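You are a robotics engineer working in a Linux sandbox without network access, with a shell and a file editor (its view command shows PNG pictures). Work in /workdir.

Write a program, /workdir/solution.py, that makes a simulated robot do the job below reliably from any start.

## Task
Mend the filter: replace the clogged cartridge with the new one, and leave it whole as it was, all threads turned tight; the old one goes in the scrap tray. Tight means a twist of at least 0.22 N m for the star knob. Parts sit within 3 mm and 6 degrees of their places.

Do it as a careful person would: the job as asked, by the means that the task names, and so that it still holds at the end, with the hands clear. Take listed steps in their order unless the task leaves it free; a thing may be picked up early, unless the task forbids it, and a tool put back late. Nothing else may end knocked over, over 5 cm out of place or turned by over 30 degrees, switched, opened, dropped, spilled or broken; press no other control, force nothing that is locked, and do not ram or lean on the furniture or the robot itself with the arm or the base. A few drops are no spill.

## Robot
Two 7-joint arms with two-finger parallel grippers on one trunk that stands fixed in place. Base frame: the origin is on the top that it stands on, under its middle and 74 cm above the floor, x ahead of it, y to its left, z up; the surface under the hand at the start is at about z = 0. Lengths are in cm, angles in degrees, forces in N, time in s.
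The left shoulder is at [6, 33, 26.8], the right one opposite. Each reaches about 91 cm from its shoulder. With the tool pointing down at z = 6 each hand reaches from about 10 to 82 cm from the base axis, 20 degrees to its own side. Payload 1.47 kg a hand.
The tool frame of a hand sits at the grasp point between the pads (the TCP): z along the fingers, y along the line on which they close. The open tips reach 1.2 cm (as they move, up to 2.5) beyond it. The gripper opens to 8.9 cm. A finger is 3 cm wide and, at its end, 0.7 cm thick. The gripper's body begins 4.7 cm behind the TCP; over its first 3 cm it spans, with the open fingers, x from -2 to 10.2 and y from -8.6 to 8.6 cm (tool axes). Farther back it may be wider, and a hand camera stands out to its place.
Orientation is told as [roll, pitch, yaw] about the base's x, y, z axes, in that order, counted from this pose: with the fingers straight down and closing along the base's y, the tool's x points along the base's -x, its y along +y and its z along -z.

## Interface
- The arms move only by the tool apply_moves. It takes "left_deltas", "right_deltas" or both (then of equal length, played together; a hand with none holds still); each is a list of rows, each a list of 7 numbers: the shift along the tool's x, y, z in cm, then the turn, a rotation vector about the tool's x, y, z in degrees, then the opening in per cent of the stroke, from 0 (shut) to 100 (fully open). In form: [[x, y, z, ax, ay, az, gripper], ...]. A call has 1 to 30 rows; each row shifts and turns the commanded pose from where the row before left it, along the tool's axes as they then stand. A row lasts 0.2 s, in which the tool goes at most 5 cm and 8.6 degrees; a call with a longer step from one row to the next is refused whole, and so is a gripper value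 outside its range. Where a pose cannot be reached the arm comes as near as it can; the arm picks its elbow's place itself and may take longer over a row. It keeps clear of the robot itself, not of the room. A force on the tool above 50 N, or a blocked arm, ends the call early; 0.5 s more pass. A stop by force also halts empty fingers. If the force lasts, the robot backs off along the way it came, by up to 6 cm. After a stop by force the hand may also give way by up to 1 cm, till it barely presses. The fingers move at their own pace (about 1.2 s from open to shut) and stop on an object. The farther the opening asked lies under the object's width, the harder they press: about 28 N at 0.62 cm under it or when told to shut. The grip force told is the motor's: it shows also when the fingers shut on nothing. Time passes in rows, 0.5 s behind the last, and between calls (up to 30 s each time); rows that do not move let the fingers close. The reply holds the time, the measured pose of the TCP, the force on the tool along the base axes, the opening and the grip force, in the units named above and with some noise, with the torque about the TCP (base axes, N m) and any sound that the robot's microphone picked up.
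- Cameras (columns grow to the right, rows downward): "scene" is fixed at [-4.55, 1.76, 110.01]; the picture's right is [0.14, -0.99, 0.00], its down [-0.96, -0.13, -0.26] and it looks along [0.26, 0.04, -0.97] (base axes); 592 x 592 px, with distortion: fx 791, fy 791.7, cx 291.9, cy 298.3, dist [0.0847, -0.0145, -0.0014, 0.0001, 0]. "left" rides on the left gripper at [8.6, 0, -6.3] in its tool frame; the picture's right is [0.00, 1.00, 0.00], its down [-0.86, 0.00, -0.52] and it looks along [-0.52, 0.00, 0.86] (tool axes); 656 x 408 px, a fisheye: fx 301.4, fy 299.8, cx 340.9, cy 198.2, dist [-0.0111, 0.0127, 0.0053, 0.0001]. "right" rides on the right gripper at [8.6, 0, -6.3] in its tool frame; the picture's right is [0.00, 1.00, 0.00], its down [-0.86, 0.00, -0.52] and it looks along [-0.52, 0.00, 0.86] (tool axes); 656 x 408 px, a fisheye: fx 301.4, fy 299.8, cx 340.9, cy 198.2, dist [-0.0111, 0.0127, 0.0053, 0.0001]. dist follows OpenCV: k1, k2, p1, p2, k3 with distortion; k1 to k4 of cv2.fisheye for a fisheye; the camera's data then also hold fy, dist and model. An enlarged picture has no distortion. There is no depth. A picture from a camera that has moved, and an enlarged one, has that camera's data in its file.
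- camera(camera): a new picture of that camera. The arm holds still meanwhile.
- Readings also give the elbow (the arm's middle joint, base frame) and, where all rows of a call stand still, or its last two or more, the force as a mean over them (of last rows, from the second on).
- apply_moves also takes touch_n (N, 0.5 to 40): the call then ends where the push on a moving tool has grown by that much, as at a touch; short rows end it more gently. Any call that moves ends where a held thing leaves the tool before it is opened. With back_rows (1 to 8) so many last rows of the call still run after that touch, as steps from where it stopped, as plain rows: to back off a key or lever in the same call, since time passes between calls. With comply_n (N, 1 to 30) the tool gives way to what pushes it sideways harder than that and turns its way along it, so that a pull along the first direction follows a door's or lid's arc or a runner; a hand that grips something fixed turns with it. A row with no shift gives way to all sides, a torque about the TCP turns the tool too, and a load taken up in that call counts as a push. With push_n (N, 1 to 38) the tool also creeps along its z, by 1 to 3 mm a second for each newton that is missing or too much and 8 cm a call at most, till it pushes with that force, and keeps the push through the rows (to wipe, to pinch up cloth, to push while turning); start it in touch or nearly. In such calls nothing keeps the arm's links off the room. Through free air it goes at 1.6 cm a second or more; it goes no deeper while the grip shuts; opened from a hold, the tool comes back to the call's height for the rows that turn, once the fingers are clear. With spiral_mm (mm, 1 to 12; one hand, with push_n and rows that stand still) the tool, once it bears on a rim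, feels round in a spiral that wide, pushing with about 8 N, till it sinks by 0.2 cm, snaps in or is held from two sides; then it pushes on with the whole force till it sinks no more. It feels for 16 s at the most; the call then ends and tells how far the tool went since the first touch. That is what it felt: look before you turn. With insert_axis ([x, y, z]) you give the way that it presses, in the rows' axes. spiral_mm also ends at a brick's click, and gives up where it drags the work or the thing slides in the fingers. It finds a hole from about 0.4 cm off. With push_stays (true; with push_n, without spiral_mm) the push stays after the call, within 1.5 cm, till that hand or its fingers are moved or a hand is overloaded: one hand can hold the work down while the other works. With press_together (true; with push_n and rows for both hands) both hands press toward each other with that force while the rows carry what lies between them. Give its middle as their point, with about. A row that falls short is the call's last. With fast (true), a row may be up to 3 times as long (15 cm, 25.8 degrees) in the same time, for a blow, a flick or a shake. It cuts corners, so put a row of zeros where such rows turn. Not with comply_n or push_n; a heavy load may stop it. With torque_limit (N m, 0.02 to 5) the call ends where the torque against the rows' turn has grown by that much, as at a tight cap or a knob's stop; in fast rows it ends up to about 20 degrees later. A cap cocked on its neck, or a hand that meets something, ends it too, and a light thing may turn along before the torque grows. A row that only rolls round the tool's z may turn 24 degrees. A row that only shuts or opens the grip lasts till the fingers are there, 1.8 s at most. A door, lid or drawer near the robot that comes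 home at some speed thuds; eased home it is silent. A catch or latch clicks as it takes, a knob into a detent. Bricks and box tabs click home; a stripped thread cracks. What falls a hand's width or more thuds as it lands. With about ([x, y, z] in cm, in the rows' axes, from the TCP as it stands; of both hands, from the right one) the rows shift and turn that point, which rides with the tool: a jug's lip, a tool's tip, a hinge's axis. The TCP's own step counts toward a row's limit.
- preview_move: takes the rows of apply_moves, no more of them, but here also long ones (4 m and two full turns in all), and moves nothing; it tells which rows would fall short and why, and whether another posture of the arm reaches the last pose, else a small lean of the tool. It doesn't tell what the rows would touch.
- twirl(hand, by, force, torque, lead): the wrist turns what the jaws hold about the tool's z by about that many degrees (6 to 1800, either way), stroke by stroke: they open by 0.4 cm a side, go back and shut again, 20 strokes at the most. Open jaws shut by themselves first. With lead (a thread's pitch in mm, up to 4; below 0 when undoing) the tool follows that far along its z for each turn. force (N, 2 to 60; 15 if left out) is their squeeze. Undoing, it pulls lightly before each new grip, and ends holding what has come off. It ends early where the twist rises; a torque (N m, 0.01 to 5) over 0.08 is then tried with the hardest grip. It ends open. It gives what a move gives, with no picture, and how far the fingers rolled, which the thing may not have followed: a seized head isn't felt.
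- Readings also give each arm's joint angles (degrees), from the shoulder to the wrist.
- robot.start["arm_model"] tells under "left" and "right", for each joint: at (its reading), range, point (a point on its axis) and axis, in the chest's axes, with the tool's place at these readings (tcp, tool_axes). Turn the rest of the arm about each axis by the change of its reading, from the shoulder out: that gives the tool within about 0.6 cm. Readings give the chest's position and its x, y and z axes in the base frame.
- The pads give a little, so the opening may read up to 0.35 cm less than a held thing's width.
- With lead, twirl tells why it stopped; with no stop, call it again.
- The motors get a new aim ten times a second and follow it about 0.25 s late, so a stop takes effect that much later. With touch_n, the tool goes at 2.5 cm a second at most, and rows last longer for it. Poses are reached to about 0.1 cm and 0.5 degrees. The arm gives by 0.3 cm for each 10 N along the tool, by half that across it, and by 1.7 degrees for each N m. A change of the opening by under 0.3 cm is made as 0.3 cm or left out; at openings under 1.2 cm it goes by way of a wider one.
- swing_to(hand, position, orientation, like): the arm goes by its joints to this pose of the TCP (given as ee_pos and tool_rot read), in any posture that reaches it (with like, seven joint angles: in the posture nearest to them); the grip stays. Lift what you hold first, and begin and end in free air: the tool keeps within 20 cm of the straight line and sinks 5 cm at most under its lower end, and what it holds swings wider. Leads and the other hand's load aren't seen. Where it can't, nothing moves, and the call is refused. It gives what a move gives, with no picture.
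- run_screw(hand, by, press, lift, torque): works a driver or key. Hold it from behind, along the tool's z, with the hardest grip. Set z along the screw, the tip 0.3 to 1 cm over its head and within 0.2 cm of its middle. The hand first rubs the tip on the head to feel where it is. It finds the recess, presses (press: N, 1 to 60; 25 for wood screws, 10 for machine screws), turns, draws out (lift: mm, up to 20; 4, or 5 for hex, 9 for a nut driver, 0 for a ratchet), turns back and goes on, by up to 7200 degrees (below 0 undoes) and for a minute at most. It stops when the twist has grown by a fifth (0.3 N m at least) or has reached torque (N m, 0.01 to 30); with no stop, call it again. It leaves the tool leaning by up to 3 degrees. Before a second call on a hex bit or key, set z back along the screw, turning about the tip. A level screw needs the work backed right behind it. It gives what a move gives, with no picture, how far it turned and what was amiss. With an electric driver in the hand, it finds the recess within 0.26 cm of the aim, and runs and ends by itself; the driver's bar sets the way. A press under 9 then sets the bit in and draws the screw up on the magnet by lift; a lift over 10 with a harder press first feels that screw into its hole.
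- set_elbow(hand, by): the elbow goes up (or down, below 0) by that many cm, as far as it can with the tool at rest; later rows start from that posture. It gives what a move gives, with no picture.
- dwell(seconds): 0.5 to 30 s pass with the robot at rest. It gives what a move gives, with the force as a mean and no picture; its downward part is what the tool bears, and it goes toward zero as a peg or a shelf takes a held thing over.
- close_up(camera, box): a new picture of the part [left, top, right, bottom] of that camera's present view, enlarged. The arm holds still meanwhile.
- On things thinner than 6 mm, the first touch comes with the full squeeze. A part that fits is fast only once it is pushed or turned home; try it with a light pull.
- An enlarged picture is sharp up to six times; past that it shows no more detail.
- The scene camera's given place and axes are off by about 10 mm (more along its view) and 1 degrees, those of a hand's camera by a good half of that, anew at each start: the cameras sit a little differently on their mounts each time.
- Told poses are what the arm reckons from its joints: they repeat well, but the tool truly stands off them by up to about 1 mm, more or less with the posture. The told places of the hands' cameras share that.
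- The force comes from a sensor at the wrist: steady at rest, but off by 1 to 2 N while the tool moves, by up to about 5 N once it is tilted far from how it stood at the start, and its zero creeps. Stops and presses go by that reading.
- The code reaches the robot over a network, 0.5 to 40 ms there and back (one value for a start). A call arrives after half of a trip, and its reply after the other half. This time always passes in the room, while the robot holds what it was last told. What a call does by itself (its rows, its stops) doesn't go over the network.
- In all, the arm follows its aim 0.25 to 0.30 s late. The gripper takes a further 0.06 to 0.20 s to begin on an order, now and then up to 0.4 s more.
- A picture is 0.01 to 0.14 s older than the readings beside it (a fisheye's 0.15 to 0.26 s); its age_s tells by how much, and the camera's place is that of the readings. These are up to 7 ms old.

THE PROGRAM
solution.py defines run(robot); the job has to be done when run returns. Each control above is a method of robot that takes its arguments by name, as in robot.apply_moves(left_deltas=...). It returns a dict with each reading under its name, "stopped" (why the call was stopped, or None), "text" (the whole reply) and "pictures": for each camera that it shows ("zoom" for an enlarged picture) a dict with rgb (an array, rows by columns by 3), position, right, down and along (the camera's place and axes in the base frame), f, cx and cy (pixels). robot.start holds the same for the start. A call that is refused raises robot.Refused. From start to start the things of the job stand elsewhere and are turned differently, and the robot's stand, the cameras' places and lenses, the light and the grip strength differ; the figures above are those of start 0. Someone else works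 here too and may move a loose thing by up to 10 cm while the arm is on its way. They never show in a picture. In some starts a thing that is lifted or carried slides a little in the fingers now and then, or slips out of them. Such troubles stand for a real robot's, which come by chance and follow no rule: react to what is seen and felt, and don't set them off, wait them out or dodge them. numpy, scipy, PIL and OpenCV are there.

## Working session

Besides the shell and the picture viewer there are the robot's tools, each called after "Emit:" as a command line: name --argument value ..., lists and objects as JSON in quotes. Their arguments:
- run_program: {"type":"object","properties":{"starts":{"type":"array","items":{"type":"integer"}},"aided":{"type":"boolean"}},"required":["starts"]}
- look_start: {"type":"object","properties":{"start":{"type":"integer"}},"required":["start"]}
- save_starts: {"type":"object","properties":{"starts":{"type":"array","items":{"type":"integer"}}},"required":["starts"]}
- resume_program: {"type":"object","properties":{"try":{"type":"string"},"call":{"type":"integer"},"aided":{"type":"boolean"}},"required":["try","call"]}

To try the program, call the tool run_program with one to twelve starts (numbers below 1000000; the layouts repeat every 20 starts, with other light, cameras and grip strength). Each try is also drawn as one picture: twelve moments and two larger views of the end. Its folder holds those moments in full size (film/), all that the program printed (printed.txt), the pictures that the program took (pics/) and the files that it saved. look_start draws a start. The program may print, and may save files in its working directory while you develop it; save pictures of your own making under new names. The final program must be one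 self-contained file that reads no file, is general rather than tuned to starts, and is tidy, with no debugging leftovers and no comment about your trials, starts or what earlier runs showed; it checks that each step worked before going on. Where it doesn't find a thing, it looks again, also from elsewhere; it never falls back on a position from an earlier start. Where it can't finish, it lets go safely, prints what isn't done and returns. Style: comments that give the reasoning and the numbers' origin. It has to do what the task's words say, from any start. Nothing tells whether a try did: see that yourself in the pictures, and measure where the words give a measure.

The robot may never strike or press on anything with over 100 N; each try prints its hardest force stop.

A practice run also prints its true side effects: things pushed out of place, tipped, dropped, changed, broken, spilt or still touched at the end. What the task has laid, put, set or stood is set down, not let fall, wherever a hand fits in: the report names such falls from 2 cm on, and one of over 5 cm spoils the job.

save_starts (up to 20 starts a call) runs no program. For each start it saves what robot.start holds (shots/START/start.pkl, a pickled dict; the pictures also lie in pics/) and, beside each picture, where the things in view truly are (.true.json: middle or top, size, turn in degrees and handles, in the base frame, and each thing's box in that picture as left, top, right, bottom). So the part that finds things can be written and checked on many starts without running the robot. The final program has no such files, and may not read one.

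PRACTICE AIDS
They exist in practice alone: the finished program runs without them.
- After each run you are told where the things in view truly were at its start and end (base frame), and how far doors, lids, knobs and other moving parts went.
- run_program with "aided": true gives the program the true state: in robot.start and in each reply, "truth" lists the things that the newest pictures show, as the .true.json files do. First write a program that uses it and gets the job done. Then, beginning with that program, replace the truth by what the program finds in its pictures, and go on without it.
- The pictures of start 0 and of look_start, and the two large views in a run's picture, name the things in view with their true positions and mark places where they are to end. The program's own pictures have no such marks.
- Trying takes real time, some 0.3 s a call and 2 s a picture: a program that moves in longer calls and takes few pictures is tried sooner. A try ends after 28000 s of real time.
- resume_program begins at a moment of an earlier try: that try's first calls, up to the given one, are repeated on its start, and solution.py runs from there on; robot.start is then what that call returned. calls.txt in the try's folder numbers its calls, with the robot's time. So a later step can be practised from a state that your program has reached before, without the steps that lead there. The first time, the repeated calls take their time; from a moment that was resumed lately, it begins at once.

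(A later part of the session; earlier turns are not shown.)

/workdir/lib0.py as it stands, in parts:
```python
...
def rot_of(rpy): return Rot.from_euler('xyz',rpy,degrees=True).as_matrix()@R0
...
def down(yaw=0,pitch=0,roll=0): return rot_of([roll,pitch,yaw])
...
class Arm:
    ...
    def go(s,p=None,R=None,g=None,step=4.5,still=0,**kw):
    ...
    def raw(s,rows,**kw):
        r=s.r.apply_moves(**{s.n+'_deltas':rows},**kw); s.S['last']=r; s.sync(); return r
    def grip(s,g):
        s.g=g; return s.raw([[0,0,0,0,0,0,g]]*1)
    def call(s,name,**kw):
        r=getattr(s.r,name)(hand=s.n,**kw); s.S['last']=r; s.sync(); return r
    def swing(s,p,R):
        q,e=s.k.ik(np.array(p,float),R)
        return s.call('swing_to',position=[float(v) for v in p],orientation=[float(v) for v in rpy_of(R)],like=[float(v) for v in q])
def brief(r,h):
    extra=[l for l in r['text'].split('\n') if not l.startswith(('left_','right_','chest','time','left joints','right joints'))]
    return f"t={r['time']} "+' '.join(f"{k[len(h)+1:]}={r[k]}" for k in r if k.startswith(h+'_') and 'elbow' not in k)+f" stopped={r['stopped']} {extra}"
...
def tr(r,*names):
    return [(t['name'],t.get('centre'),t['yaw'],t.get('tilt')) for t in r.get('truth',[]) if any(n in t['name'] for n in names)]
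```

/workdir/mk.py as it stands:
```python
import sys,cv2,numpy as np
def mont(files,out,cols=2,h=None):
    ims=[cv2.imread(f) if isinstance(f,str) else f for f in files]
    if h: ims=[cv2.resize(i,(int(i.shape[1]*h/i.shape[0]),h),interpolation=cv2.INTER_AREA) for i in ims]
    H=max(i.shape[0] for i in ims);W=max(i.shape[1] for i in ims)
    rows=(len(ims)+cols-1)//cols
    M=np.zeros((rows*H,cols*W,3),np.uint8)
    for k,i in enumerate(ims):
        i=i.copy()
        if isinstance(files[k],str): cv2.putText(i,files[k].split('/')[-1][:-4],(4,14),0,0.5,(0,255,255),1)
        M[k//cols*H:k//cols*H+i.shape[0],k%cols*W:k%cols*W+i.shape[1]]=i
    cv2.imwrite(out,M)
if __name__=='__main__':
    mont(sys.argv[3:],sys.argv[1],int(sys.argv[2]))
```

View /workdir/v/a.png

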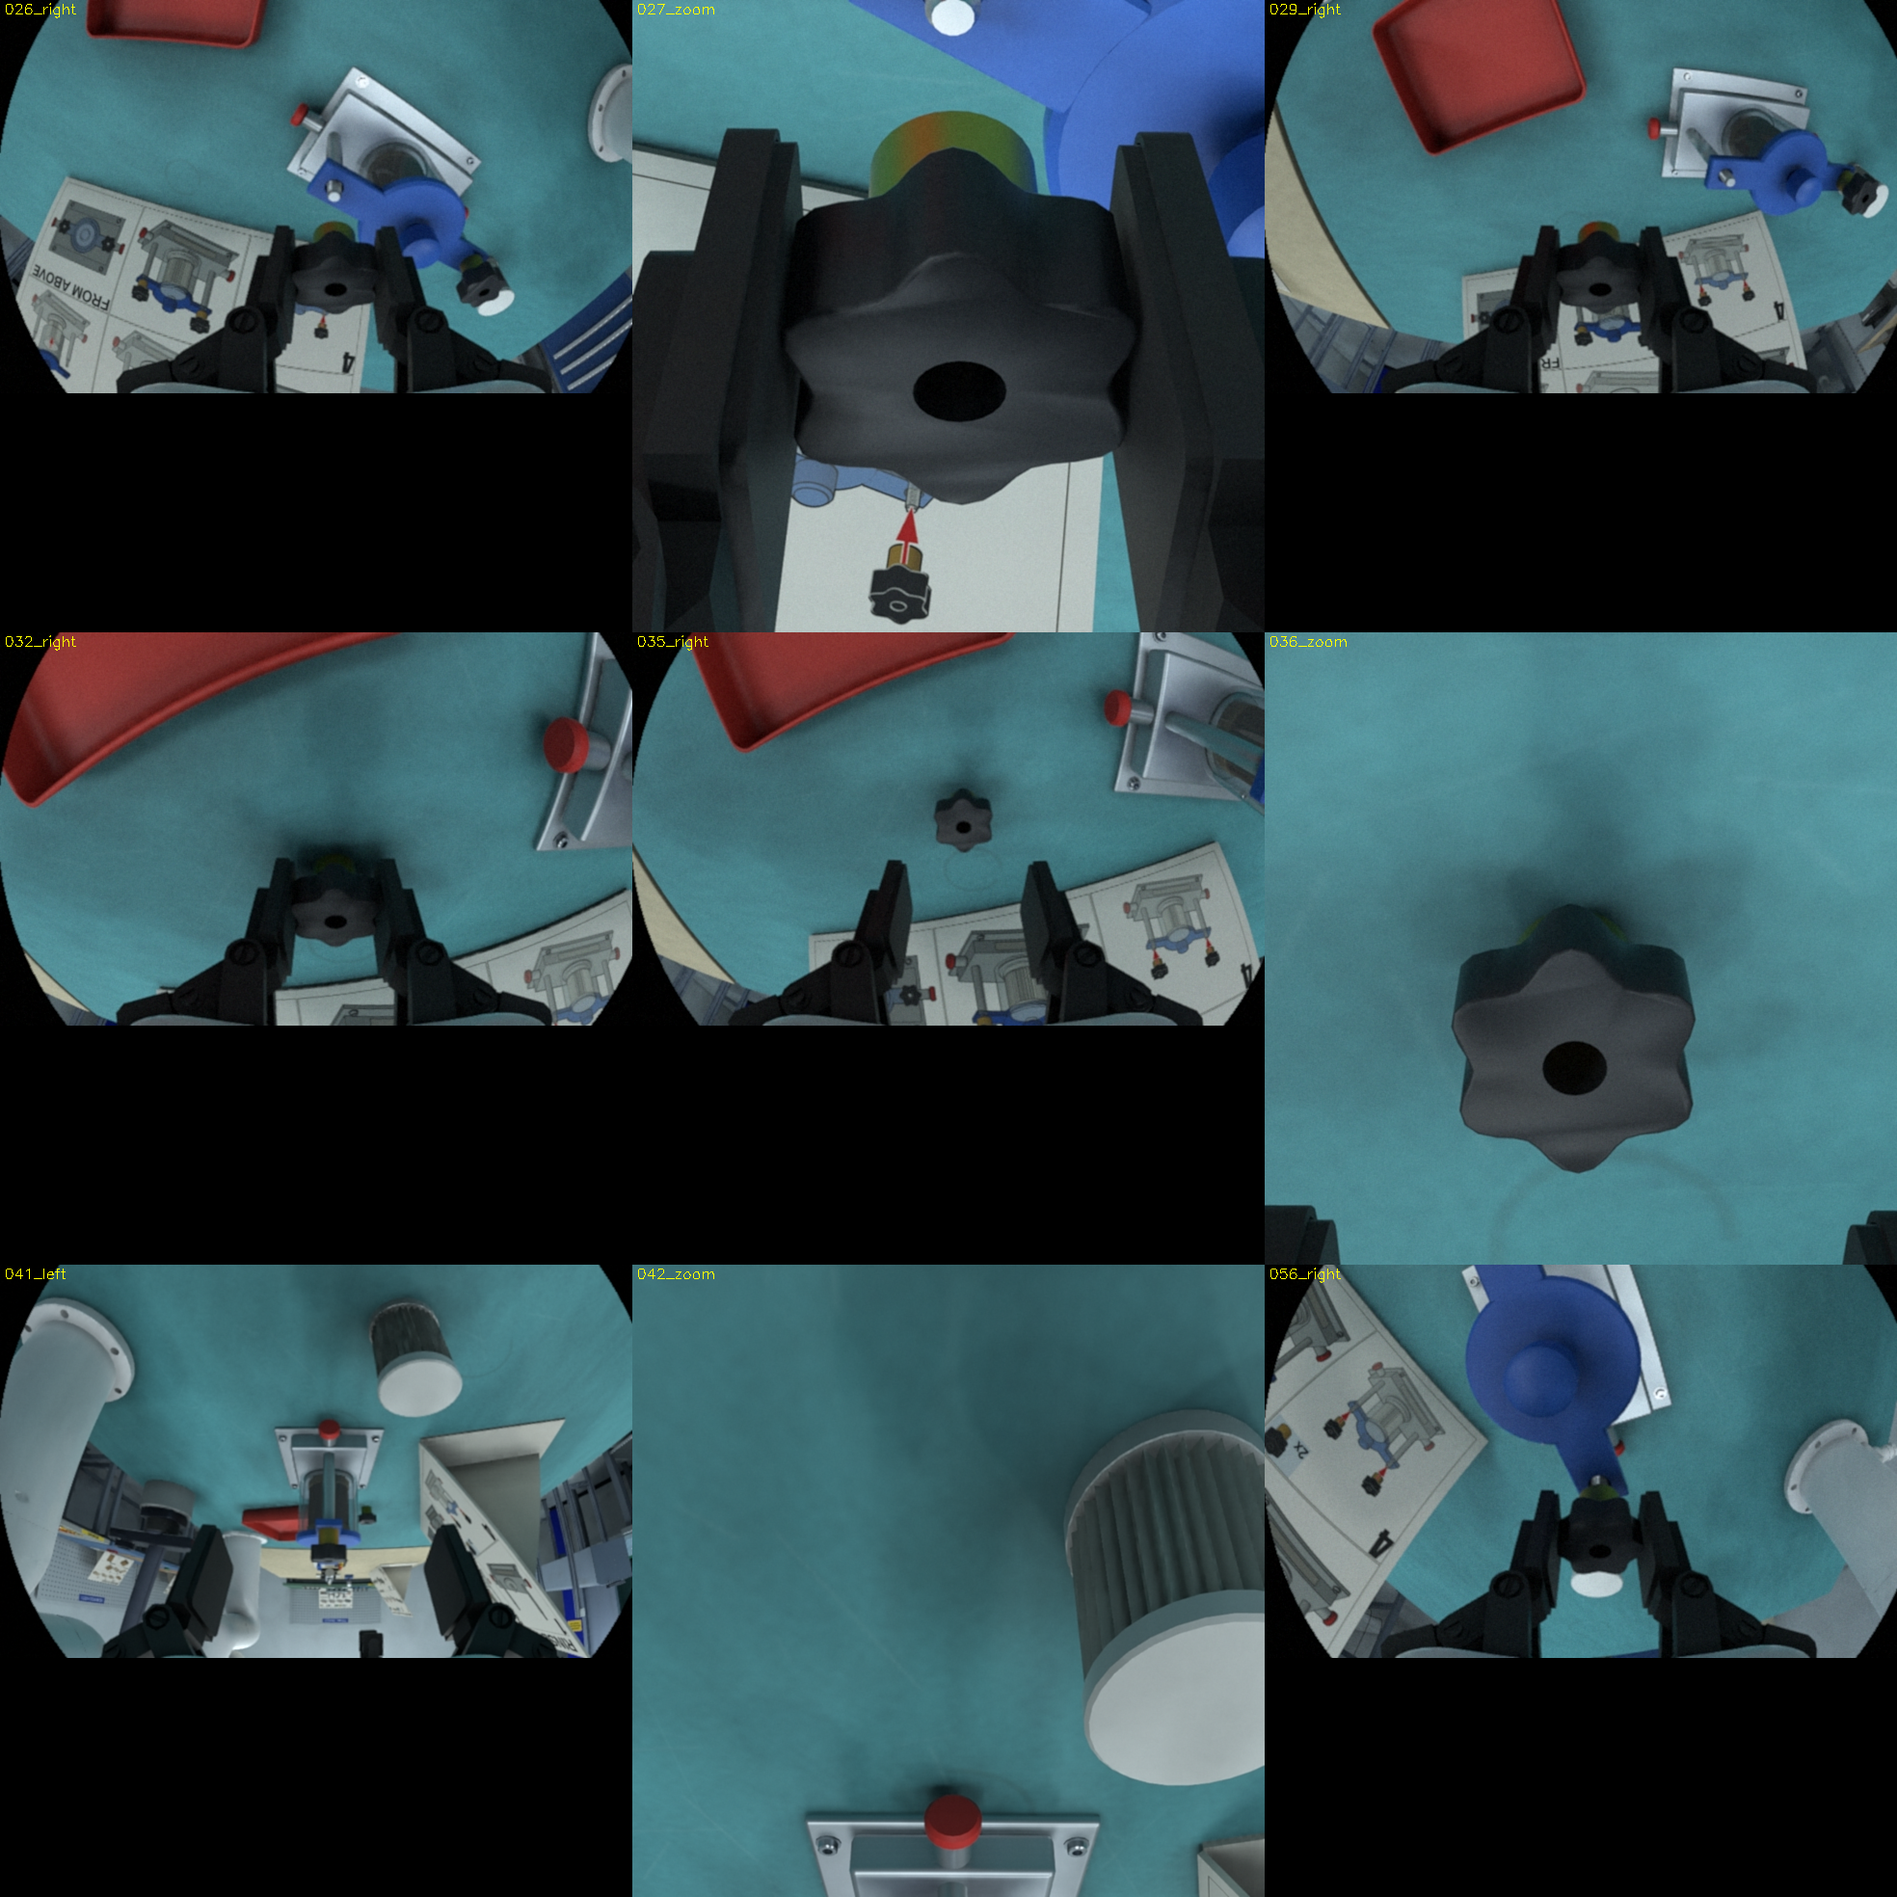

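```bash
cd /workdir; cat >> lib0.py <<'E'
def zoom_at(robot,A,pt,half=50):
    c=A.p+A.R@[8.6,0,-6.3]; ax=np.array([A.R@[0,1,0],A.R@[-.856,0,-.517],A.R@[-.517,0,.856]])
    v=ax@(np.array(pt)-c); rr=np.hypot(v[0],v[1]); th=np.arctan2(rr,v[2])
    u=341+301*th*v[0]/rr; w=198+301*th*v[1]/rr
    return robot.close_up(camera=A.n,box=[int(max(0,u-half)),int(max(0,w-half)),int(min(655,u+half)),int(min(407,w+half))])
E
cat lib0.py > solution.py; cat >> solution.py <<'E'
def run(robot):
    S={'last':robot.start}
    L=Arm(robot,'left',S); A=Arm(robot,'right',S)
    def P(tag,r,h='right'): print(tag,brief(r,h).replace('joint angles','q')[:330])
    def cam(c='right',*n):
        r=robot.camera(camera=c); print('cam',tr(r,*(n or ['knob'])))
    A.go(A.p+[0,0,4],step=1)
    A.go([29,0,20],down(0))
    P('sw',A.swing([36,-14,12],down(-60)))
    P('down',A.go([36,-14,2],step=0.5,touch_n=3))
    A.grip(55); A.go([36,-14,22])
    P('sw',A.swing([29,12,22],down(-90))); cam('right','cover')
    zoom_at(robot,A,[29,5.8,10.5],40)
    A.go([29,12,13.3],step=1.5,still=2)
    P('grip',A.grip(0)); cam('right','cover')
    P('lift',A.go([29,12,15.3],step=0.5,still=3,touch_n=15))
    P('lift',A.go([29,12,24],step=1.5,still=3)); cam('right','cover','clog')
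    P('L',L.swing([29,36,28],down(-90)),'left')
    L.go([29,33,18],rot_of([0,-30,-90])); cam('left','cover')
    zoom_at(robot,L,[29,12,12],80)
    L.go([29,36,28],down(-90))
    A.go([40,-24,24]); 
    P('down',A.go([40,-24,9],step=0.5,touch_n=4)); cam('right','cover')
    A.grip(55); A.go([40,-24,20]); cam('right','cover')
    P('sw',A.swing([29,12,22],down(-90))); cam('right','clog')
    A.go([29,12,8.5],step=1.5,still=2,g=80)
    P('grip',A.grip(0)); cam('right','clog')
    P('lift',A.go([29,12,9.5],step=0.25,still=3,touch_n=25))
    P('lift',A.go([29,12,12],step=0.5,still=3,touch_n=25))
    P('lift',A.go([29,12,19],step=1.5,still=3)); cam('right','clog')
E
```

```text
(no output)
```

Emit:
resume_program --try "006_start0" --call 42 --aided true

```text
start 0: the program ran to its end; ended at 488 s after 35 calls; force stops 0; side effects: rinse clogged is still touched; picture: runs/007_start0/film.png
truly, at the start (base frame, cm): cartridge middle [34.2, 32.8, 3.2], turned 28.0 degrees; filter cover middle [29.0, 12.0, 7.7], turned -90.0 degrees; star knob middle [29.0, 18.2, 12.0], turned -90.0 degrees; star knob middle [29.0, 5.8, 12.0], turned -90.0 degrees; clogged cartridge middle [29.0, 12.0, 6.2], turned -90.0 degrees; scrap tray top [21.6, -13.9, 0.4], turned -72.0 degrees; leaflet middle [54.5, 0.7, 13.3], turned -73.0 degrees; scrap tray middle [21.6, -13.9, 1.5], turned -72.0 degrees
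truly, at the end (base frame, cm): cartridge middle [34.2, 32.8, 3.2], turned 28.0 degrees; filter cover middle [40.2, -24.0, 5.3], turned -90.0 degrees; star knob middle [36.0, -14.0, 1.5], turned 150.0 degrees; star knob middle [36.0, -6.1, 1.5], turned 2.0 degrees; clogged cartridge middle [29.0, 11.9, 16.6], turned -90.0 degrees; scrap tray top [21.6, -13.9, 0.4], turned -72.0 degrees; leaflet middle [54.5, 0.7, 13.3], turned -73.0 degrees; scrap tray middle [21.6, -13.9, 1.5], turned -72.0 degrees
27.4 q=[61.3, 11.3, 1.6, 115.9, -0.3, 52.6, -26.8] stopped=None []
lift t=456.0 ee_pos=[29.04, 12.07, 23.91] tool_rot=[0.0, 0.2, -90.1] force=[0.4, 0.0, -1.5] mean force=[0.48, -0.05, -1.47] ft_torque=[-0.02, 0.05, 0.01] finger_gap=2.48 grasp_force=27.5 q=[60.5, 6.4, 2.5, 107.4, -0.2, 66.0, -26.9] stopped=None []
cam [('filter cover', [29.1, 12.0, 18.2], -90.0, 0), ('clogged cartridge', [29.0, 12.0, 6.2], -90.0, 0)]
L t=457.6 ee_pos=[29.01, 35.96, 28.02] tool_rot=[0.1, 0.2, -89.9] force=[-0.7, 0.2, 0.0] ft_torque=[-0.05, -0.1, 0.0] finger_gap=8.88 grasp_force=0.1 q=[-8.6, -50.9, 1.0, 148.2, 0.6, 82.5, 82.1] stopped=None []
cam [('filter cover', [29.1, 12.0, 18.3], -90.0, 0)]
down t=469.9 ee_pos=[39.99, -23.99, 10.98] tool_rot=[0.0, 0.0, -90.0] force=[0.6, -0.3, -1.5] ft_torque=[0.03, 0.08, 0.0] finger_gap=2.48 grasp_force=27.8 q=[41.4, -12.7, -27.0, 150.6, -8.8, 41.1, -68.4] stopped=stopped in row 29 (right hand): the force on the tool changed by as much as was asked; the commanded pose now lies on the r
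cam [('filter cover', [40.0, -24.0, 5.3], -90.0, 0)]
cam [('filter cover', [40.2, -24.0, 5.3], -90.0, 0)]
sw t=475.5 ee_pos=[29.12, 11.89, 21.98] tool_rot=[-0.2, 0.0, -89.9] force=[0.9, -0.2, 0.0] ft_torque=[0.03, 0.13, 0.01] finger_gap=4.88 grasp_force=0.1 q=[58.1, 7.2, 4.8, 109.7, -0.5, 63.2, -27.0] stopped=None []
cam [('clogged cartridge', [29.0, 12.0, 6.2], -90.0, 0)]
grip t=481.2 ee_pos=[28.91, 12.12, 8.54] tool_rot=[-0.1, 0.0, -89.9] force=[0.7, 0.1, 0.2] mean force=[0.77, 0.01, 0.17] ft_torque=[-0.04, 0.11, 0.0] finger_gap=4.93 grasp_force=27.4 q=[62.0, 17.9, 1.1, 119.2, -0.3, 42.9, -26.8] stopped=None []
cam [('clogged cartridge', [29.0, 12.0, 6.2], -90.0, 0)]
lift t=483.1 ee_pos=[28.97, 12.01, 9.38] tool_rot=[-0.3, 0.2, -89.9] force=[-1.2, 1.2, -0.6] mean force=[-0.59, 1.26, -0.89] ft_torque=[0.16, 0.19, 0.01] finger_gap=4.93 grasp_force=27.7 q=[61.6, 16.9, 1.3, 119.1, 0.0, 44.0, -27.3] stopped=None []
lift t=485.5 ee_pos=[29.01, 11.97, 12.08] tool_rot=[-0.1, 0.0, -89.9] force=[0.8, 0.0, -0.7] mean force=[0.8, -0.18, -0.62] ft_torque=[0.0, 0.11, 0.01] finger_gap=4.93 grasp_force=27.3 q=[61.5, 14.2, 1.5, 117.8, -0.3, 48.1, -27.0] stopped=None []
lift t=487.6 ee_pos=[28.97, 12.03, 18.95] tool_rot=[-0.1, 0.0, -89.9] force=[0.8, -0.2, -0.6] mean force=[0.67, -0.29, -0.38] ft_torque=[0.03, 0.11, 0.01] finger_gap=4.93 grasp_force=27.7 q=[60.9, 8.9, 2.2, 112.6, -0.2, 58.5, -26.9] stopped=None []
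cam [('clogged cartridge', [29.0, 11.9, 16.6], -90.0, 0)]
```

```bash
cd /workdir; cat runs/007_start0/printed.txt | cut -c1-300 | head -16; P=runs/007_start0/pics; ls $P/*.png;  tail -2 runs/007_start0/calls.txt; python3 -c "
from mk import *
import glob
f=sorted(glob.glob('$P/*.png'))[-10:]
mont(f,'v/a.png',3,h=350)"
```

```text
sw t=439.1 ee_pos=[36.0, -13.99, 11.99] tool_rot=[0.0, 0.0, -60.1] force=[0.4, 0.2, -0.2] ft_torque=[-0.04, 0.06, 0.01] finger_gap=3.36 grasp_force=27.6 q=[31.5, -12.1, 0.9, 149.4, 0.2, 42.8, -87.7] stopped=None []
down t=443.4 ee_pos=[35.99, -13.95, 3.44] tool_rot=[0.0, 0.0, -60.0] force=[0.4, -0.2, 0.5] ft_torque=[-0.04, 0.04, 0.01] finger_gap=3.36 grasp_force=27.9 q=[31.2, 2.3, 1.3, 152.7, -0.2, 25.0, -87.4] stopped=stopped in row 19 (right hand): the force on the tool changed by as much as was asked; the c
sw t=448.1 ee_pos=[29.0, 11.99, 21.95] tool_rot=[0.0, 0.1, -90.1] force=[0.5, -0.1, 0.1] ft_torque=[0.01, 0.07, 0.01] finger_gap=4.83 grasp_force=0.1 q=[62.3, 7.1, 0.6, 109.8, 0.0, 63.0, -26.9] stopped=None []
cam [('filter cover', [29.0, 12.0, 7.7], -90.0, 0)]
grip t=451.6 ee_pos=[28.97, 12.02, 13.35] tool_rot=[0.0, 0.2, -90.1] force=[0.4, -0.1, 0.1] mean force=[0.55, -0.11, 0.08] ft_torque=[-0.01, 0.08, 0.0] finger_gap=2.48 grasp_force=28.2 q=[61.6, 13.0, 1.5, 117.2, -0.3, 49.6, -26.7] stopped=None []
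cam [('filter cover', [29.0, 12.0, 7.7], -90.0, 0)]
lift t=453.6 ee_pos=[29.0, 11.96, 15.33] tool_rot=[0.0, 0.2, -90.1] force=[0.5, 0.1, -1.6] mean force=[0.55, 0.09, -1.62] ft_torque=[-0.03, 0.07, 0.0] finger_gap=2.48 grasp_force=27.4 q=[61.3, 11.3, 1.6, 115.9, -0.3, 52.6, -26.8] stopped=None []
lift t=456.0 ee_pos=[29.04, 12.07, 23.91] tool_rot=[0.0, 0.2, -90.1] force=[0.4, 0.0, -1.5] mean force=[0.48, -0.05, -1.47] ft_torque=[-0.02, 0.05, 0.01] finger_gap=2.48 grasp_force=27.5 q=[60.5, 6.4, 2.5, 107.4, -0.2, 66.0, -26.9] stopped=None []
cam [('filter cover', [29.1, 12.0, 18.2], -90.0, 0), ('clogged cartridge', [29.0, 12.0, 6.2], -90.0, 0)]
L t=457.6 ee_pos=[29.01, 35.96, 28.02] tool_rot=[0.1, 0.2, -89.9] force=[-0.7, 0.2, 0.0] ft_torque=[-0.05, -0.1, 0.0] finger_gap=8.88 grasp_force=0.1 q=[-8.6, -50.9, 1.0, 148.2, 0.6, 82.5, 82.1] stopped=None []
cam [('filter cover', [29.1, 12.0, 18.3], -90.0, 0)]
down t=469.9 ee_pos=[39.99, -23.99, 10.98] tool_rot=[0.0, 0.0, -90.0] force=[0.6, -0.3, -1.5] ft_torque=[0.03, 0.08, 0.0] finger_gap=2.48 grasp_force=27.8 q=[41.4, -12.7, -27.0, 150.6, -8.8, 41.1, -68.4] stopped=stopped in row 29 (right hand): the force on the tool changed by as much as was asked; t
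cam [('filter cover', [40.0, -24.0, 5.3], -90.0, 0)]
cam [('filter cover', [40.2, -24.0, 5.3], -90.0, 0)]
sw t=475.5 ee_pos=[29.12, 11.89, 21.98] tool_rot=[-0.2, 0.0, -89.9] force=[0.9, -0.2, 0.0] ft_torque=[0.03, 0.13, 0.01] finger_gap=4.88 grasp_force=0.1 q=[58.1, 7.2, 4.8, 109.7, -0.5, 63.2, -27.0] stopped=None []
cam [('clogged cartridge', [29.0, 12.0, 6.2], -90.0, 0)]
runs/007_start0/pics/064_right.png
runs/007_start0/pics/065_zoom.png
runs/007_start0/pics/068_right.png
runs/007_start0/pics/071_right.png
runs/007_start0/pics/075_left.png
runs/007_start0/pics/076_zoom.png
runs/007_start0/pics/080_right.png
runs/007_start0/pics/083_right.png
runs/007_start0/pics/085_right.png
runs/007_start0/pics/088_right.png
runs/007_start0/pics/093_right.png
76 487.6 s apply_moves
77 487.6 s camera
```

View /workdir/v/a.png

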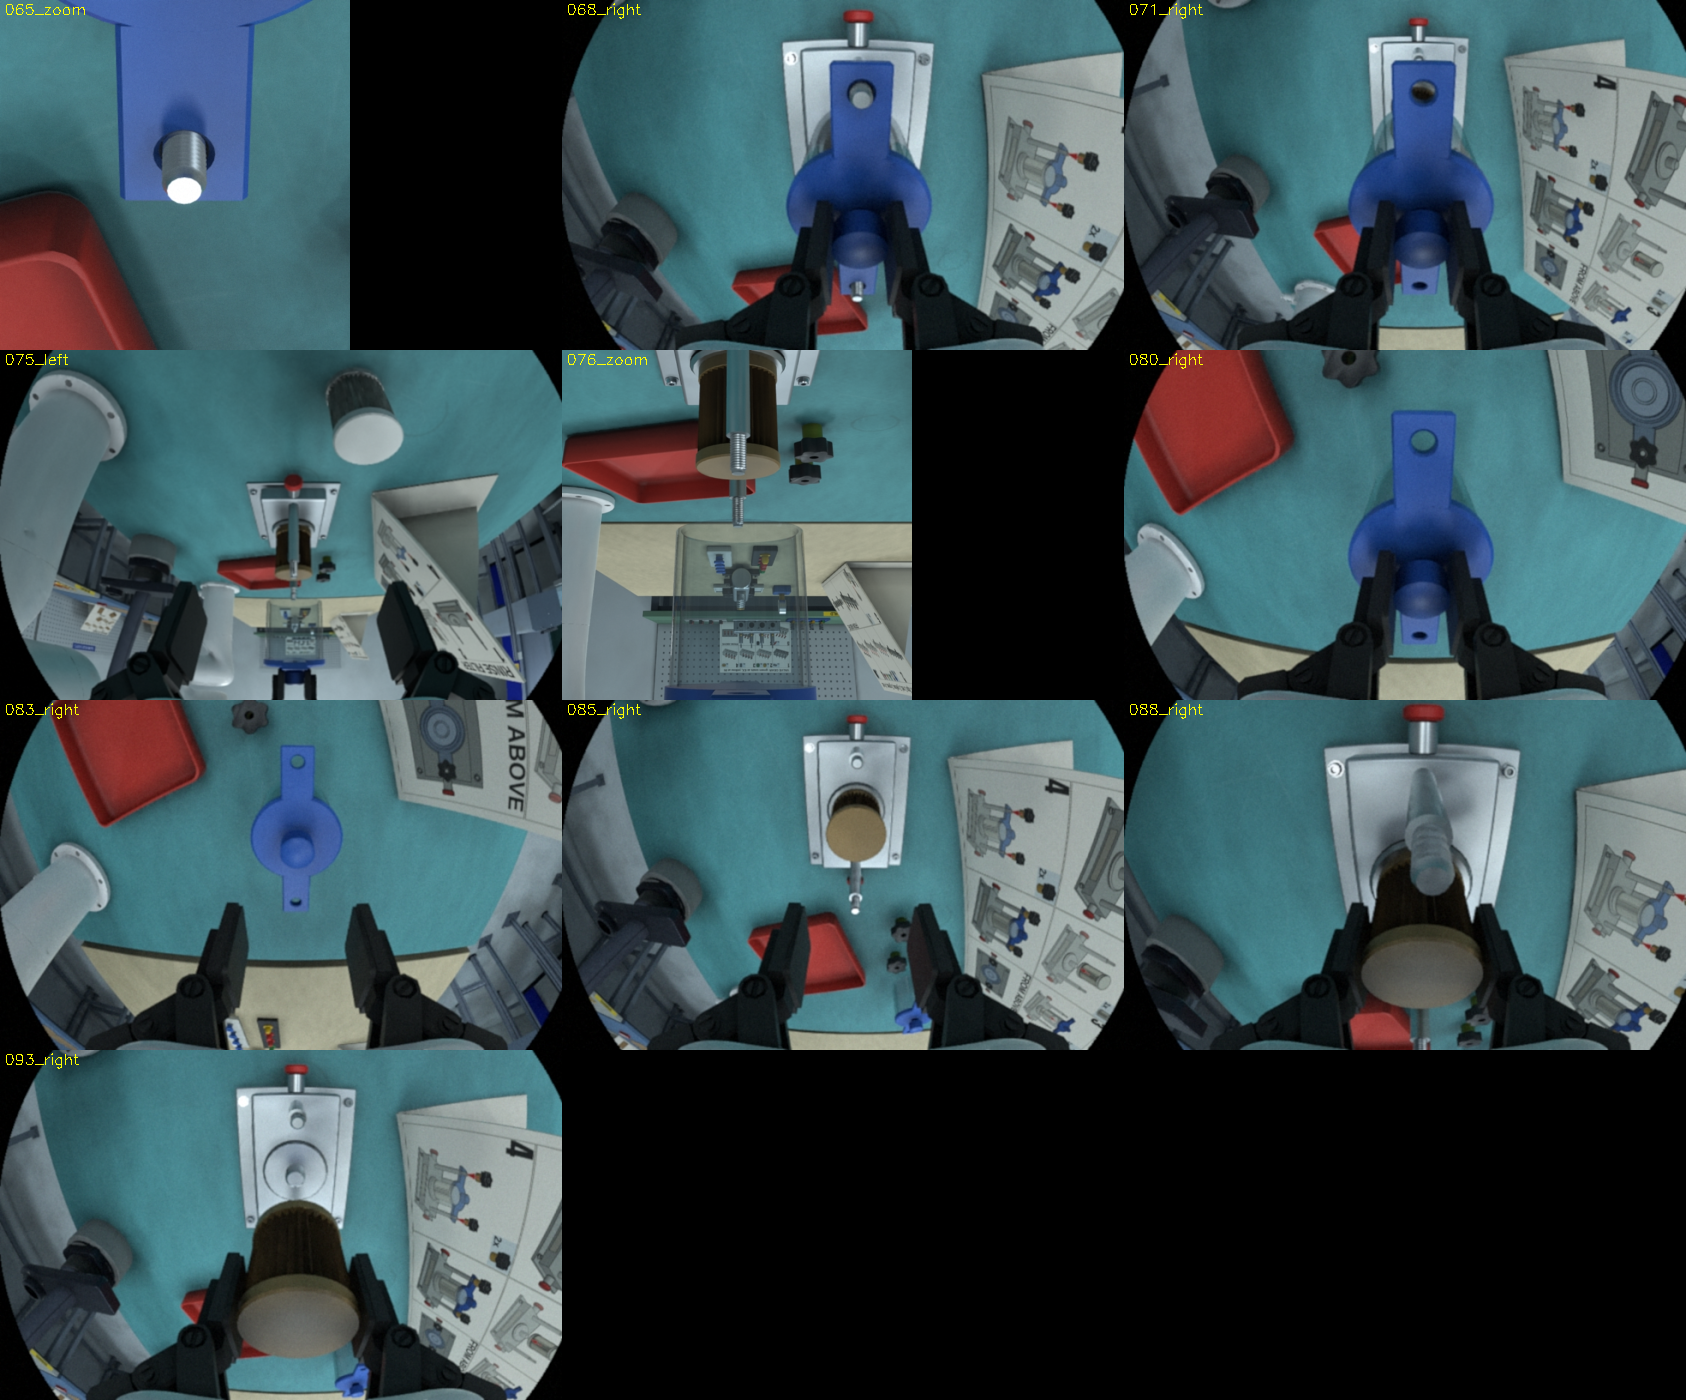

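```bash
cd /workdir; cat >> lib0.py <<'E'
def short(r,h):
    g=lambda k:r.get(h+'_'+k)
    return f"t={r['time']} p={g('ee_pos')} r={g('tool_rot')} F={g('mean force') or g('force')} M={g('ft_torque')} gap={g('finger_gap')} g={g('grasp_force')} q7={g('joint angles')[6]} "+' | '.join(l[:110] for l in r['text'].split('\n') if not l.startswith(('left_','right_','chest','time','left joints','right joints')))
E
cat lib0.py > solution.py; cat >> solution.py <<'E'
def run(robot):
    S={'last':robot.start}
    L=Arm(robot,'left',S); A=Arm(robot,'right',S)
    def P(tag,r,h='right'): print(tag,short(r,h))
    def cam(c='right',*n):
        r=robot.camera(camera=c); print('cam',tr(r,*(n or ['knob'])))
    L.swing([25,60,35],down(-90))
    A.go([29,-5,19]); A.swing([23,-10,12],down(-90))
    P('down',A.go([23,-10,4],step=0.5,touch_n=3)); A.grip(80); A.go([23,-10,20])
    A.swing([34.2,28,20],down(-90)); A.go([34.2,32.8,14],g=85); cam('right','cartridge')
    A.go([34.2,32.8,5.5],step=1.5,still=2); P('grip',A.grip(0)); cam('right','cartridge')
    A.go([34.2,32.8,19]); A.go([29,12,19]); A.go([29,12,11.5],step=1.5,still=2); cam('right','cartridge')
    P('ins',A.go([29,12,7.5],step=0.25,touch_n=5)); cam('right','cartridge')
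    A.grip(80); A.go([29,12,22]); cam('right','cartridge')
    A.swing([40.2,-24,18],down(-90)); A.go([40.2,-24,10.9],step=1.5,still=2,g=55); P('grip',A.grip(0))
    A.go([40.2,-24,24]); A.go([29,12,24],still=2); cam('right','cover')
    P('ins',A.go([29,12,12.5],step=0.5,touch_n=4)); cam('right','cover')
    A.grip(55); A.go([29,12,22]); cam('right','cover')
    A.swing([36,-6.1,12],down(-90)); A.go([36,-6.1,3.2],step=1.5,still=2); P('grip',A.grip(0))
    A.go([36,-6.1,18]); A.go([29,5.8,18]); A.go([29,5.8,16],step=1,still=2); cam()
    P('ins',A.go([29,5.8,13.5],step=0.15,touch_n=3)); cam()
E
```

```text
(no output)
```

Emit:
resume_program --try "007_start0" --call 76 --aided true

```text
start 0: the program ran to its end; ended at 543 s after 41 calls; force stops 0; side effects: rinse knob1 is still touched; picture: runs/008_start0/film.png
truly, at the start (base frame, cm): cartridge middle [34.2, 32.8, 3.2], turned 28.0 degrees; filter cover middle [29.0, 12.0, 7.7], turned -90.0 degrees; star knob middle [29.0, 18.2, 12.0], turned -90.0 degrees; star knob middle [29.0, 5.8, 12.0], turned -90.0 degrees; clogged cartridge middle [29.0, 12.0, 6.2], turned -90.0 degrees; scrap tray top [21.6, -13.9, 0.4], turned -72.0 degrees; leaflet middle [54.5, 0.7, 13.3], turned -73.0 degrees; scrap tray middle [21.6, -13.9, 1.5], turned -72.0 degrees
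truly, at the end (base frame, cm): cartridge middle [29.0, 12.0, 6.2], turned 31.0 degrees; filter cover middle [29.0, 12.0, 7.7], turned -90.0 degrees; star knob middle [36.0, -14.0, 1.5], turned 150.0 degrees; star knob middle [29.0, 5.8, 12.7], turned 2.0 degrees; clogged cartridge middle [23.1, -9.9, 3.6], turned -90.0 degrees; scrap tray top [21.6, -13.9, 0.4], turned -72.0 degrees; scrap tray middle [21.6, -13.9, 1.5], turned -72.0 degrees; leaflet middle [54.5, 0.7, 13.3], turned -73.0 degrees
down t=496.3 p=[23.06, -9.85, 5.96] r=[-0.1, 0.1, -90.0] F=[1.0, -0.3, 0.6] M=[0.03, 0.1, 0.01] gap=4.93 g=27.1 q7=-37.0 stopped in row 15 (right hand): the force on the tool changed by as much as was asked; the commanded pose now 
cam [('cartridge', [34.2, 32.8, 3.2], 28.0, 0), ('clogged cartridge', [23.1, -9.9, 3.6], -90.0, 0)]
grip t=507.7 p=[34.31, 33.0, 5.66] r=[-0.1, 0.1, -89.9] F=[0.87, -0.07, 0.27] M=[-0.01, 0.15, 0.01] gap=4.93 g=27.1 q7=-23.4 
cam [('cartridge', [34.4, 32.8, 3.2], 29.0, 0), ('clogged cartridge', [23.1, -9.9, 3.6], -90.0, 0)]
cam [('cartridge', [29.0, 12.5, 9.1], 29.0, 16), ('clogged cartridge', [23.1, -9.9, 3.6], -90.0, 0)]
ins t=514.7 p=[29.04, 12.02, 10.68] r=[-0.1, 0.0, -89.9] F=[0.5, -0.8, 0.4] M=[0.01, 0.11, 0.01] gap=4.93 g=27.8 q7=-26.9 stopped in row 6 (right hand): the force on the tool changed by as much as was asked; the commanded pose now l
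cam [('cartridge', [29.1, 12.5, 8.3], 29.0, 16), ('clogged cartridge', [23.1, -9.9, 3.6], -90.0, 0)]
cam [('cartridge', [29.2, 12.9, 6.8], 30.0, 18), ('clogged cartridge', [23.1, -9.9, 3.6], -90.0, 0)]
grip t=522.6 p=[40.19, -23.87, 10.95] r=[0.0, -0.1, -89.9] F=[0.66, -0.39, 0.31] M=[0.06, 0.09, 0.0] gap=2.48 g=27.9 q7=-75.0 
cam [('filter cover', [29.1, 12.0, 18.3], -90.0, 0)]
ins t=528.9 p=[29.07, 12.16, 20.39] r=[0.0, 0.2, -89.9] F=[0.3, -0.3, -1.7] M=[0.04, 0.05, 0.0] gap=2.48 g=28.3 q7=-23.3 stopped in row 9 (right hand): the force on the tool changed by as much as was asked; the commanded pose now l
cam [('filter cover', [29.2, 12.3, 14.7], -90.0, 3)]
cam [('filter cover', [29.0, 12.0, 7.7], -90.0, 0)]
grip t=535.7 p=[36.02, -6.07, 3.25] r=[0.0, -0.2, -89.8] F=[0.76, -0.66, 0.35] M=[0.1, 0.12, 0.01] gap=3.36 g=27.9 q7=-47.5 
cam [('star knob', [36.0, -14.0, 1.5], 150.0, 0), ('star knob', [29.0, 5.7, 14.3], 2.0, 0)]
ins t=542.5 p=[28.94, 5.83, 14.5] r=[-0.1, -0.1, -90.0] F=[0.5, -0.5, -0.1] M=[0.06, 0.1, 0.03] gap=3.36 g=27.6 q7=-30.0 stopped in row 11 (right hand): the force on the tool changed by as much as was asked; the commanded pose now 
cam [('star knob', [36.0, -14.0, 1.5], 150.0, 0), ('star knob', [29.0, 5.8, 12.7], 2.0, 0)]
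```

```bash
cd /workdir; tail -4 runs/008_start0/calls.txt
```

```text
114 539.8 s apply_moves
115 539.8 s camera
116 542.5 s apply_moves
117 542.5 s camera
```

```bash
cd /workdir; P=runs/008_start0/pics; ls $P/*.png | tr '\n' ' '; python3 -c "
from mk import *
import glob
f=sorted(glob.glob('$P/*.png'))
mont(f[:9],'v/a.png',3,h=330)"
```

```text
runs/008_start0/pics/103_right.png runs/008_start0/pics/106_right.png runs/008_start0/pics/111_right.png runs/008_start0/pics/113_right.png runs/008_start0/pics/116_right.png runs/008_start0/pics/122_right.png runs/008_start0/pics/124_right.png runs/008_start0/pics/127_right.png runs/008_start0/pics/135_right.png runs/008_start0/pics/137_right.png 
```

View /workdir/v/a.png

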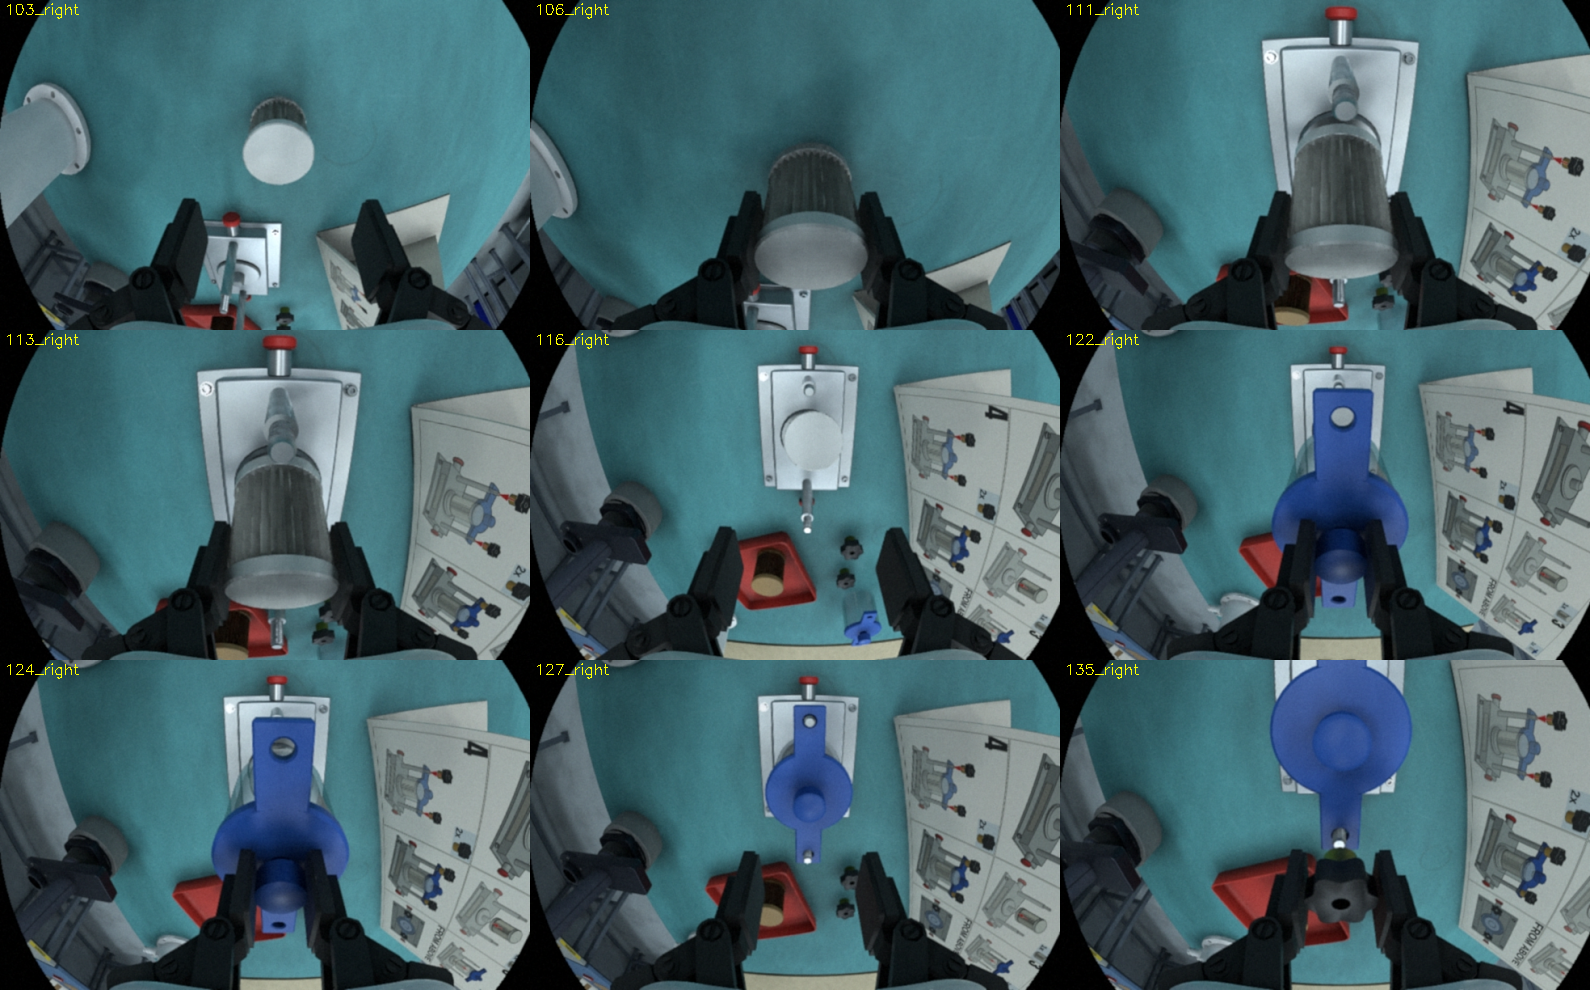

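```bash
cd /workdir; cat lib0.py > solution.py; cat >> solution.py <<'E'
def run(robot):
    S={'last':robot.start}
    L=Arm(robot,'left',S); A=Arm(robot,'right',S)
    def P(tag,r,h='right'): print(tag,short(r,h))
    def cam(c='right',*n):
        r=robot.camera(camera=c); print('cam',tr(r,*(n or ['knob'])))
    for i in range(6):
        t0=time.time()
        r=A.call('twirl',by=1800 if i else 360,lead=1.25,force=30,torque=0.35); P('twirl',r); print(time.time()-t0); cam()
        if r['stopped']: break
    print(r['text'])
E
```

```text
(no output)
```

Emit:
resume_program --try "008_start0" --call 116 --aided true

```text
start 0: the program ran to its end; ended at 719 s after 8 calls; force stops 0; side effects: none; picture: runs/009_start0/film.png
truly, at the start (base frame, cm): cartridge middle [34.2, 32.8, 3.2], turned 28.0 degrees; filter cover middle [29.0, 12.0, 7.7], turned -90.0 degrees; star knob middle [29.0, 18.2, 12.0], turned -90.0 degrees; star knob middle [29.0, 5.8, 12.0], turned -90.0 degrees; clogged cartridge middle [29.0, 12.0, 6.2], turned -90.0 degrees; scrap tray top [21.6, -13.9, 0.4], turned -72.0 degrees; leaflet middle [54.5, 0.7, 13.3], turned -73.0 degrees; scrap tray middle [21.6, -13.9, 1.5], turned -72.0 degrees
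truly, at the end (base frame, cm): cartridge middle [29.0, 12.0, 6.2], turned 31.0 degrees; filter cover middle [29.0, 11.9, 7.7], turned -90.0 degrees; star knob middle [36.0, -14.0, 1.5], turned 150.0 degrees; star knob middle [29.0, 5.8, 12.0], turned -90.0 degrees; clogged cartridge middle [23.1, -9.9, 3.6], turned -90.0 degrees; scrap tray top [21.6, -13.9, 0.4], turned -72.0 degrees; scrap tray middle [21.6, -13.9, 1.5], turned -72.0 degrees; leaflet middle [54.5, 0.7, 13.3], turned -73.0 degrees
twirl t=562.5 p=[28.94, 5.78, 14.35] r=[0.2, -0.1, 90.1] F=[0.84, -0.55, -0.05] M=[0.09, 0.11, 0.01] gap=5.04 g=0.1 q7=149.8 fingers rolled: 360.0 | strokes: 3
11.805009126663208
cam [('star knob', [36.0, -14.0, 1.5], 150.0, 0), ('star knob', [29.0, 5.8, 12.6], 2.0, 0)]
twirl t=627.9 p=[28.96, 5.8, 13.99] r=[0.7, 0.2, 89.6] F=[0.57, -0.25, 0.01] M=[0.04, 0.09, 0.01] gap=5.04 g=0.1 q7=150.5 fingers rolled: 900.0 | strokes: 6
35.5528450012207
cam [('star knob', [36.0, -14.0, 1.5], 150.0, 0), ('star knob', [29.0, 5.8, 12.3], -178.0, 0)]
twirl t=694.2 p=[28.95, 5.82, 13.68] r=[0.1, 0.0, 89.6] F=[0.49, -0.48, -0.35] M=[0.08, 0.06, 0.01] gap=5.04 g=0.1 q7=151.2 fingers rolled: 900.0 | strokes: 6
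45.03089618682861
cam [('star knob', [36.0, -14.0, 1.5], 150.0, 0), ('star knob', [29.0, 5.8, 12.0], 2.0, 0)]
twirl t=719.1 p=[28.91, 5.77, 13.61] r=[0.0, -0.1, 165.5] F=[0.75, -0.33, -0.07] M=[0.02, 0.11, 0.02] gap=4.96 g=0.0 q7=75.5 fingers rolled: 84.0 | strokes: 3 | stopped: the twist at the wrist rose to the torque asked for
18.48275876045227
cam [('star knob', [36.0, -14.0, 1.5], 150.0, 0), ('star knob', [29.0, 5.8, 12.0], -90.0, 0)]
time: 719.1
left_ee_pos: [25.0, 59.97, 35.0]
left_tool_rot: [0.0, 0.0, -90.2]
left_force: [-0.8, 0.0, 0.3]
left_mean force: [-0.85, 0.05, 0.45]
left_ft_torque: [-0.03, -0.11, 0.0]
left_finger_gap: 8.88
left_grasp_force: 0.2
left_joint angles: [-53.4, -28.6, -1.1, 123.7, -0.5, 84.9, 35.5]
left_elbow: [0.3, 25.5, 54.99]
right_ee_pos: [28.91, 5.77, 13.61]
right_tool_rot: [0.0, -0.1, 165.5]
right_force: [0.8, -0.3, -0.1]
right_mean force: [0.75, -0.33, -0.07]
right_ft_torque: [0.02, 0.11, 0.02]
right_finger_gap: 4.96
right_grasp_force: 0.0
right_joint angles: [33.0, 3.8, 26.6, 129.1, -2.1, 47.5, 75.5]
right_elbow: [10.31, -27.42, 55.69]
chest position: [0.02, -0.01, 26.8]
chest axes: [[1.0, 0.0, 0.0], [0.0, 1.0, 0.0], [0.0, 0.0, 1.0]]
fingers rolled: 84.0
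strokes: 3
stopped: the twist at the wrist rose to the torque asked for
```

```bash
cd /workdir; tail -8 runs/009_start0/calls.txt
```

```text
117 562.5 s twirl
118 562.5 s camera
119 627.9 s twirl
120 627.9 s camera
121 694.2 s twirl
122 694.2 s camera
123 719.1 s twirl
124 719.1 s camera
```

```bash
cd /workdir; cat lib0.py > solution.py; cat >> solution.py <<'E'
def run(robot):
    S={'last':robot.start}
    L=Arm(robot,'left',S); A=Arm(robot,'right',S)
    def P(tag,r,h='right'): print(tag,r['time'],r[h+'_ee_pos'],r[h+'_tool_rot'],r.get(h+'_mean force'),r['stopped'] or '')
    P('sw',A.swing([30,-10,22],down(-90)))
    for i in range(4): P('dwell',robot.dwell(seconds=0.5))
    for i in range(2): P('dwell',robot.dwell(seconds=3))
    for i in range(4): P('zero',A.raw([[0,0,0,0,0,0,100]]))
    for i in range(3): P('zero5',A.raw([[0,0,0,0,0,0,100]]*5))
    for i in range(4): P('x.05',A.raw([[0.05,0,0,0,0,0,100]]))
    for i in range(4): P('z1',A.raw([[0,0,1,0,0,0,100]]))
    P('dwell',robot.dwell(seconds=1))
    A.swing([30,-30,35],down(-90))
    for r_ in (24,22,20,18,16,14):
        for az in (30,-40):
            p=np.array([6+r_*np.cos(np.radians(az)),33+r_*np.sin(np.radians(az)),18])
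            try:
                r=L.swing(p,down(az+180)); q=r['left_joint angles']
                pv=robot.preview_move(left_deltas=[[0,0,12.5,0,0,0,100]])
                print(r_,az,q,r['left_ee_pos'],pv['text'][:200].replace('\n',' '))
            except robot.Refused as e: print(r_,az,'refused',str(e)[:150])
    print(pv.keys())
E
```

```text
(no output)
```

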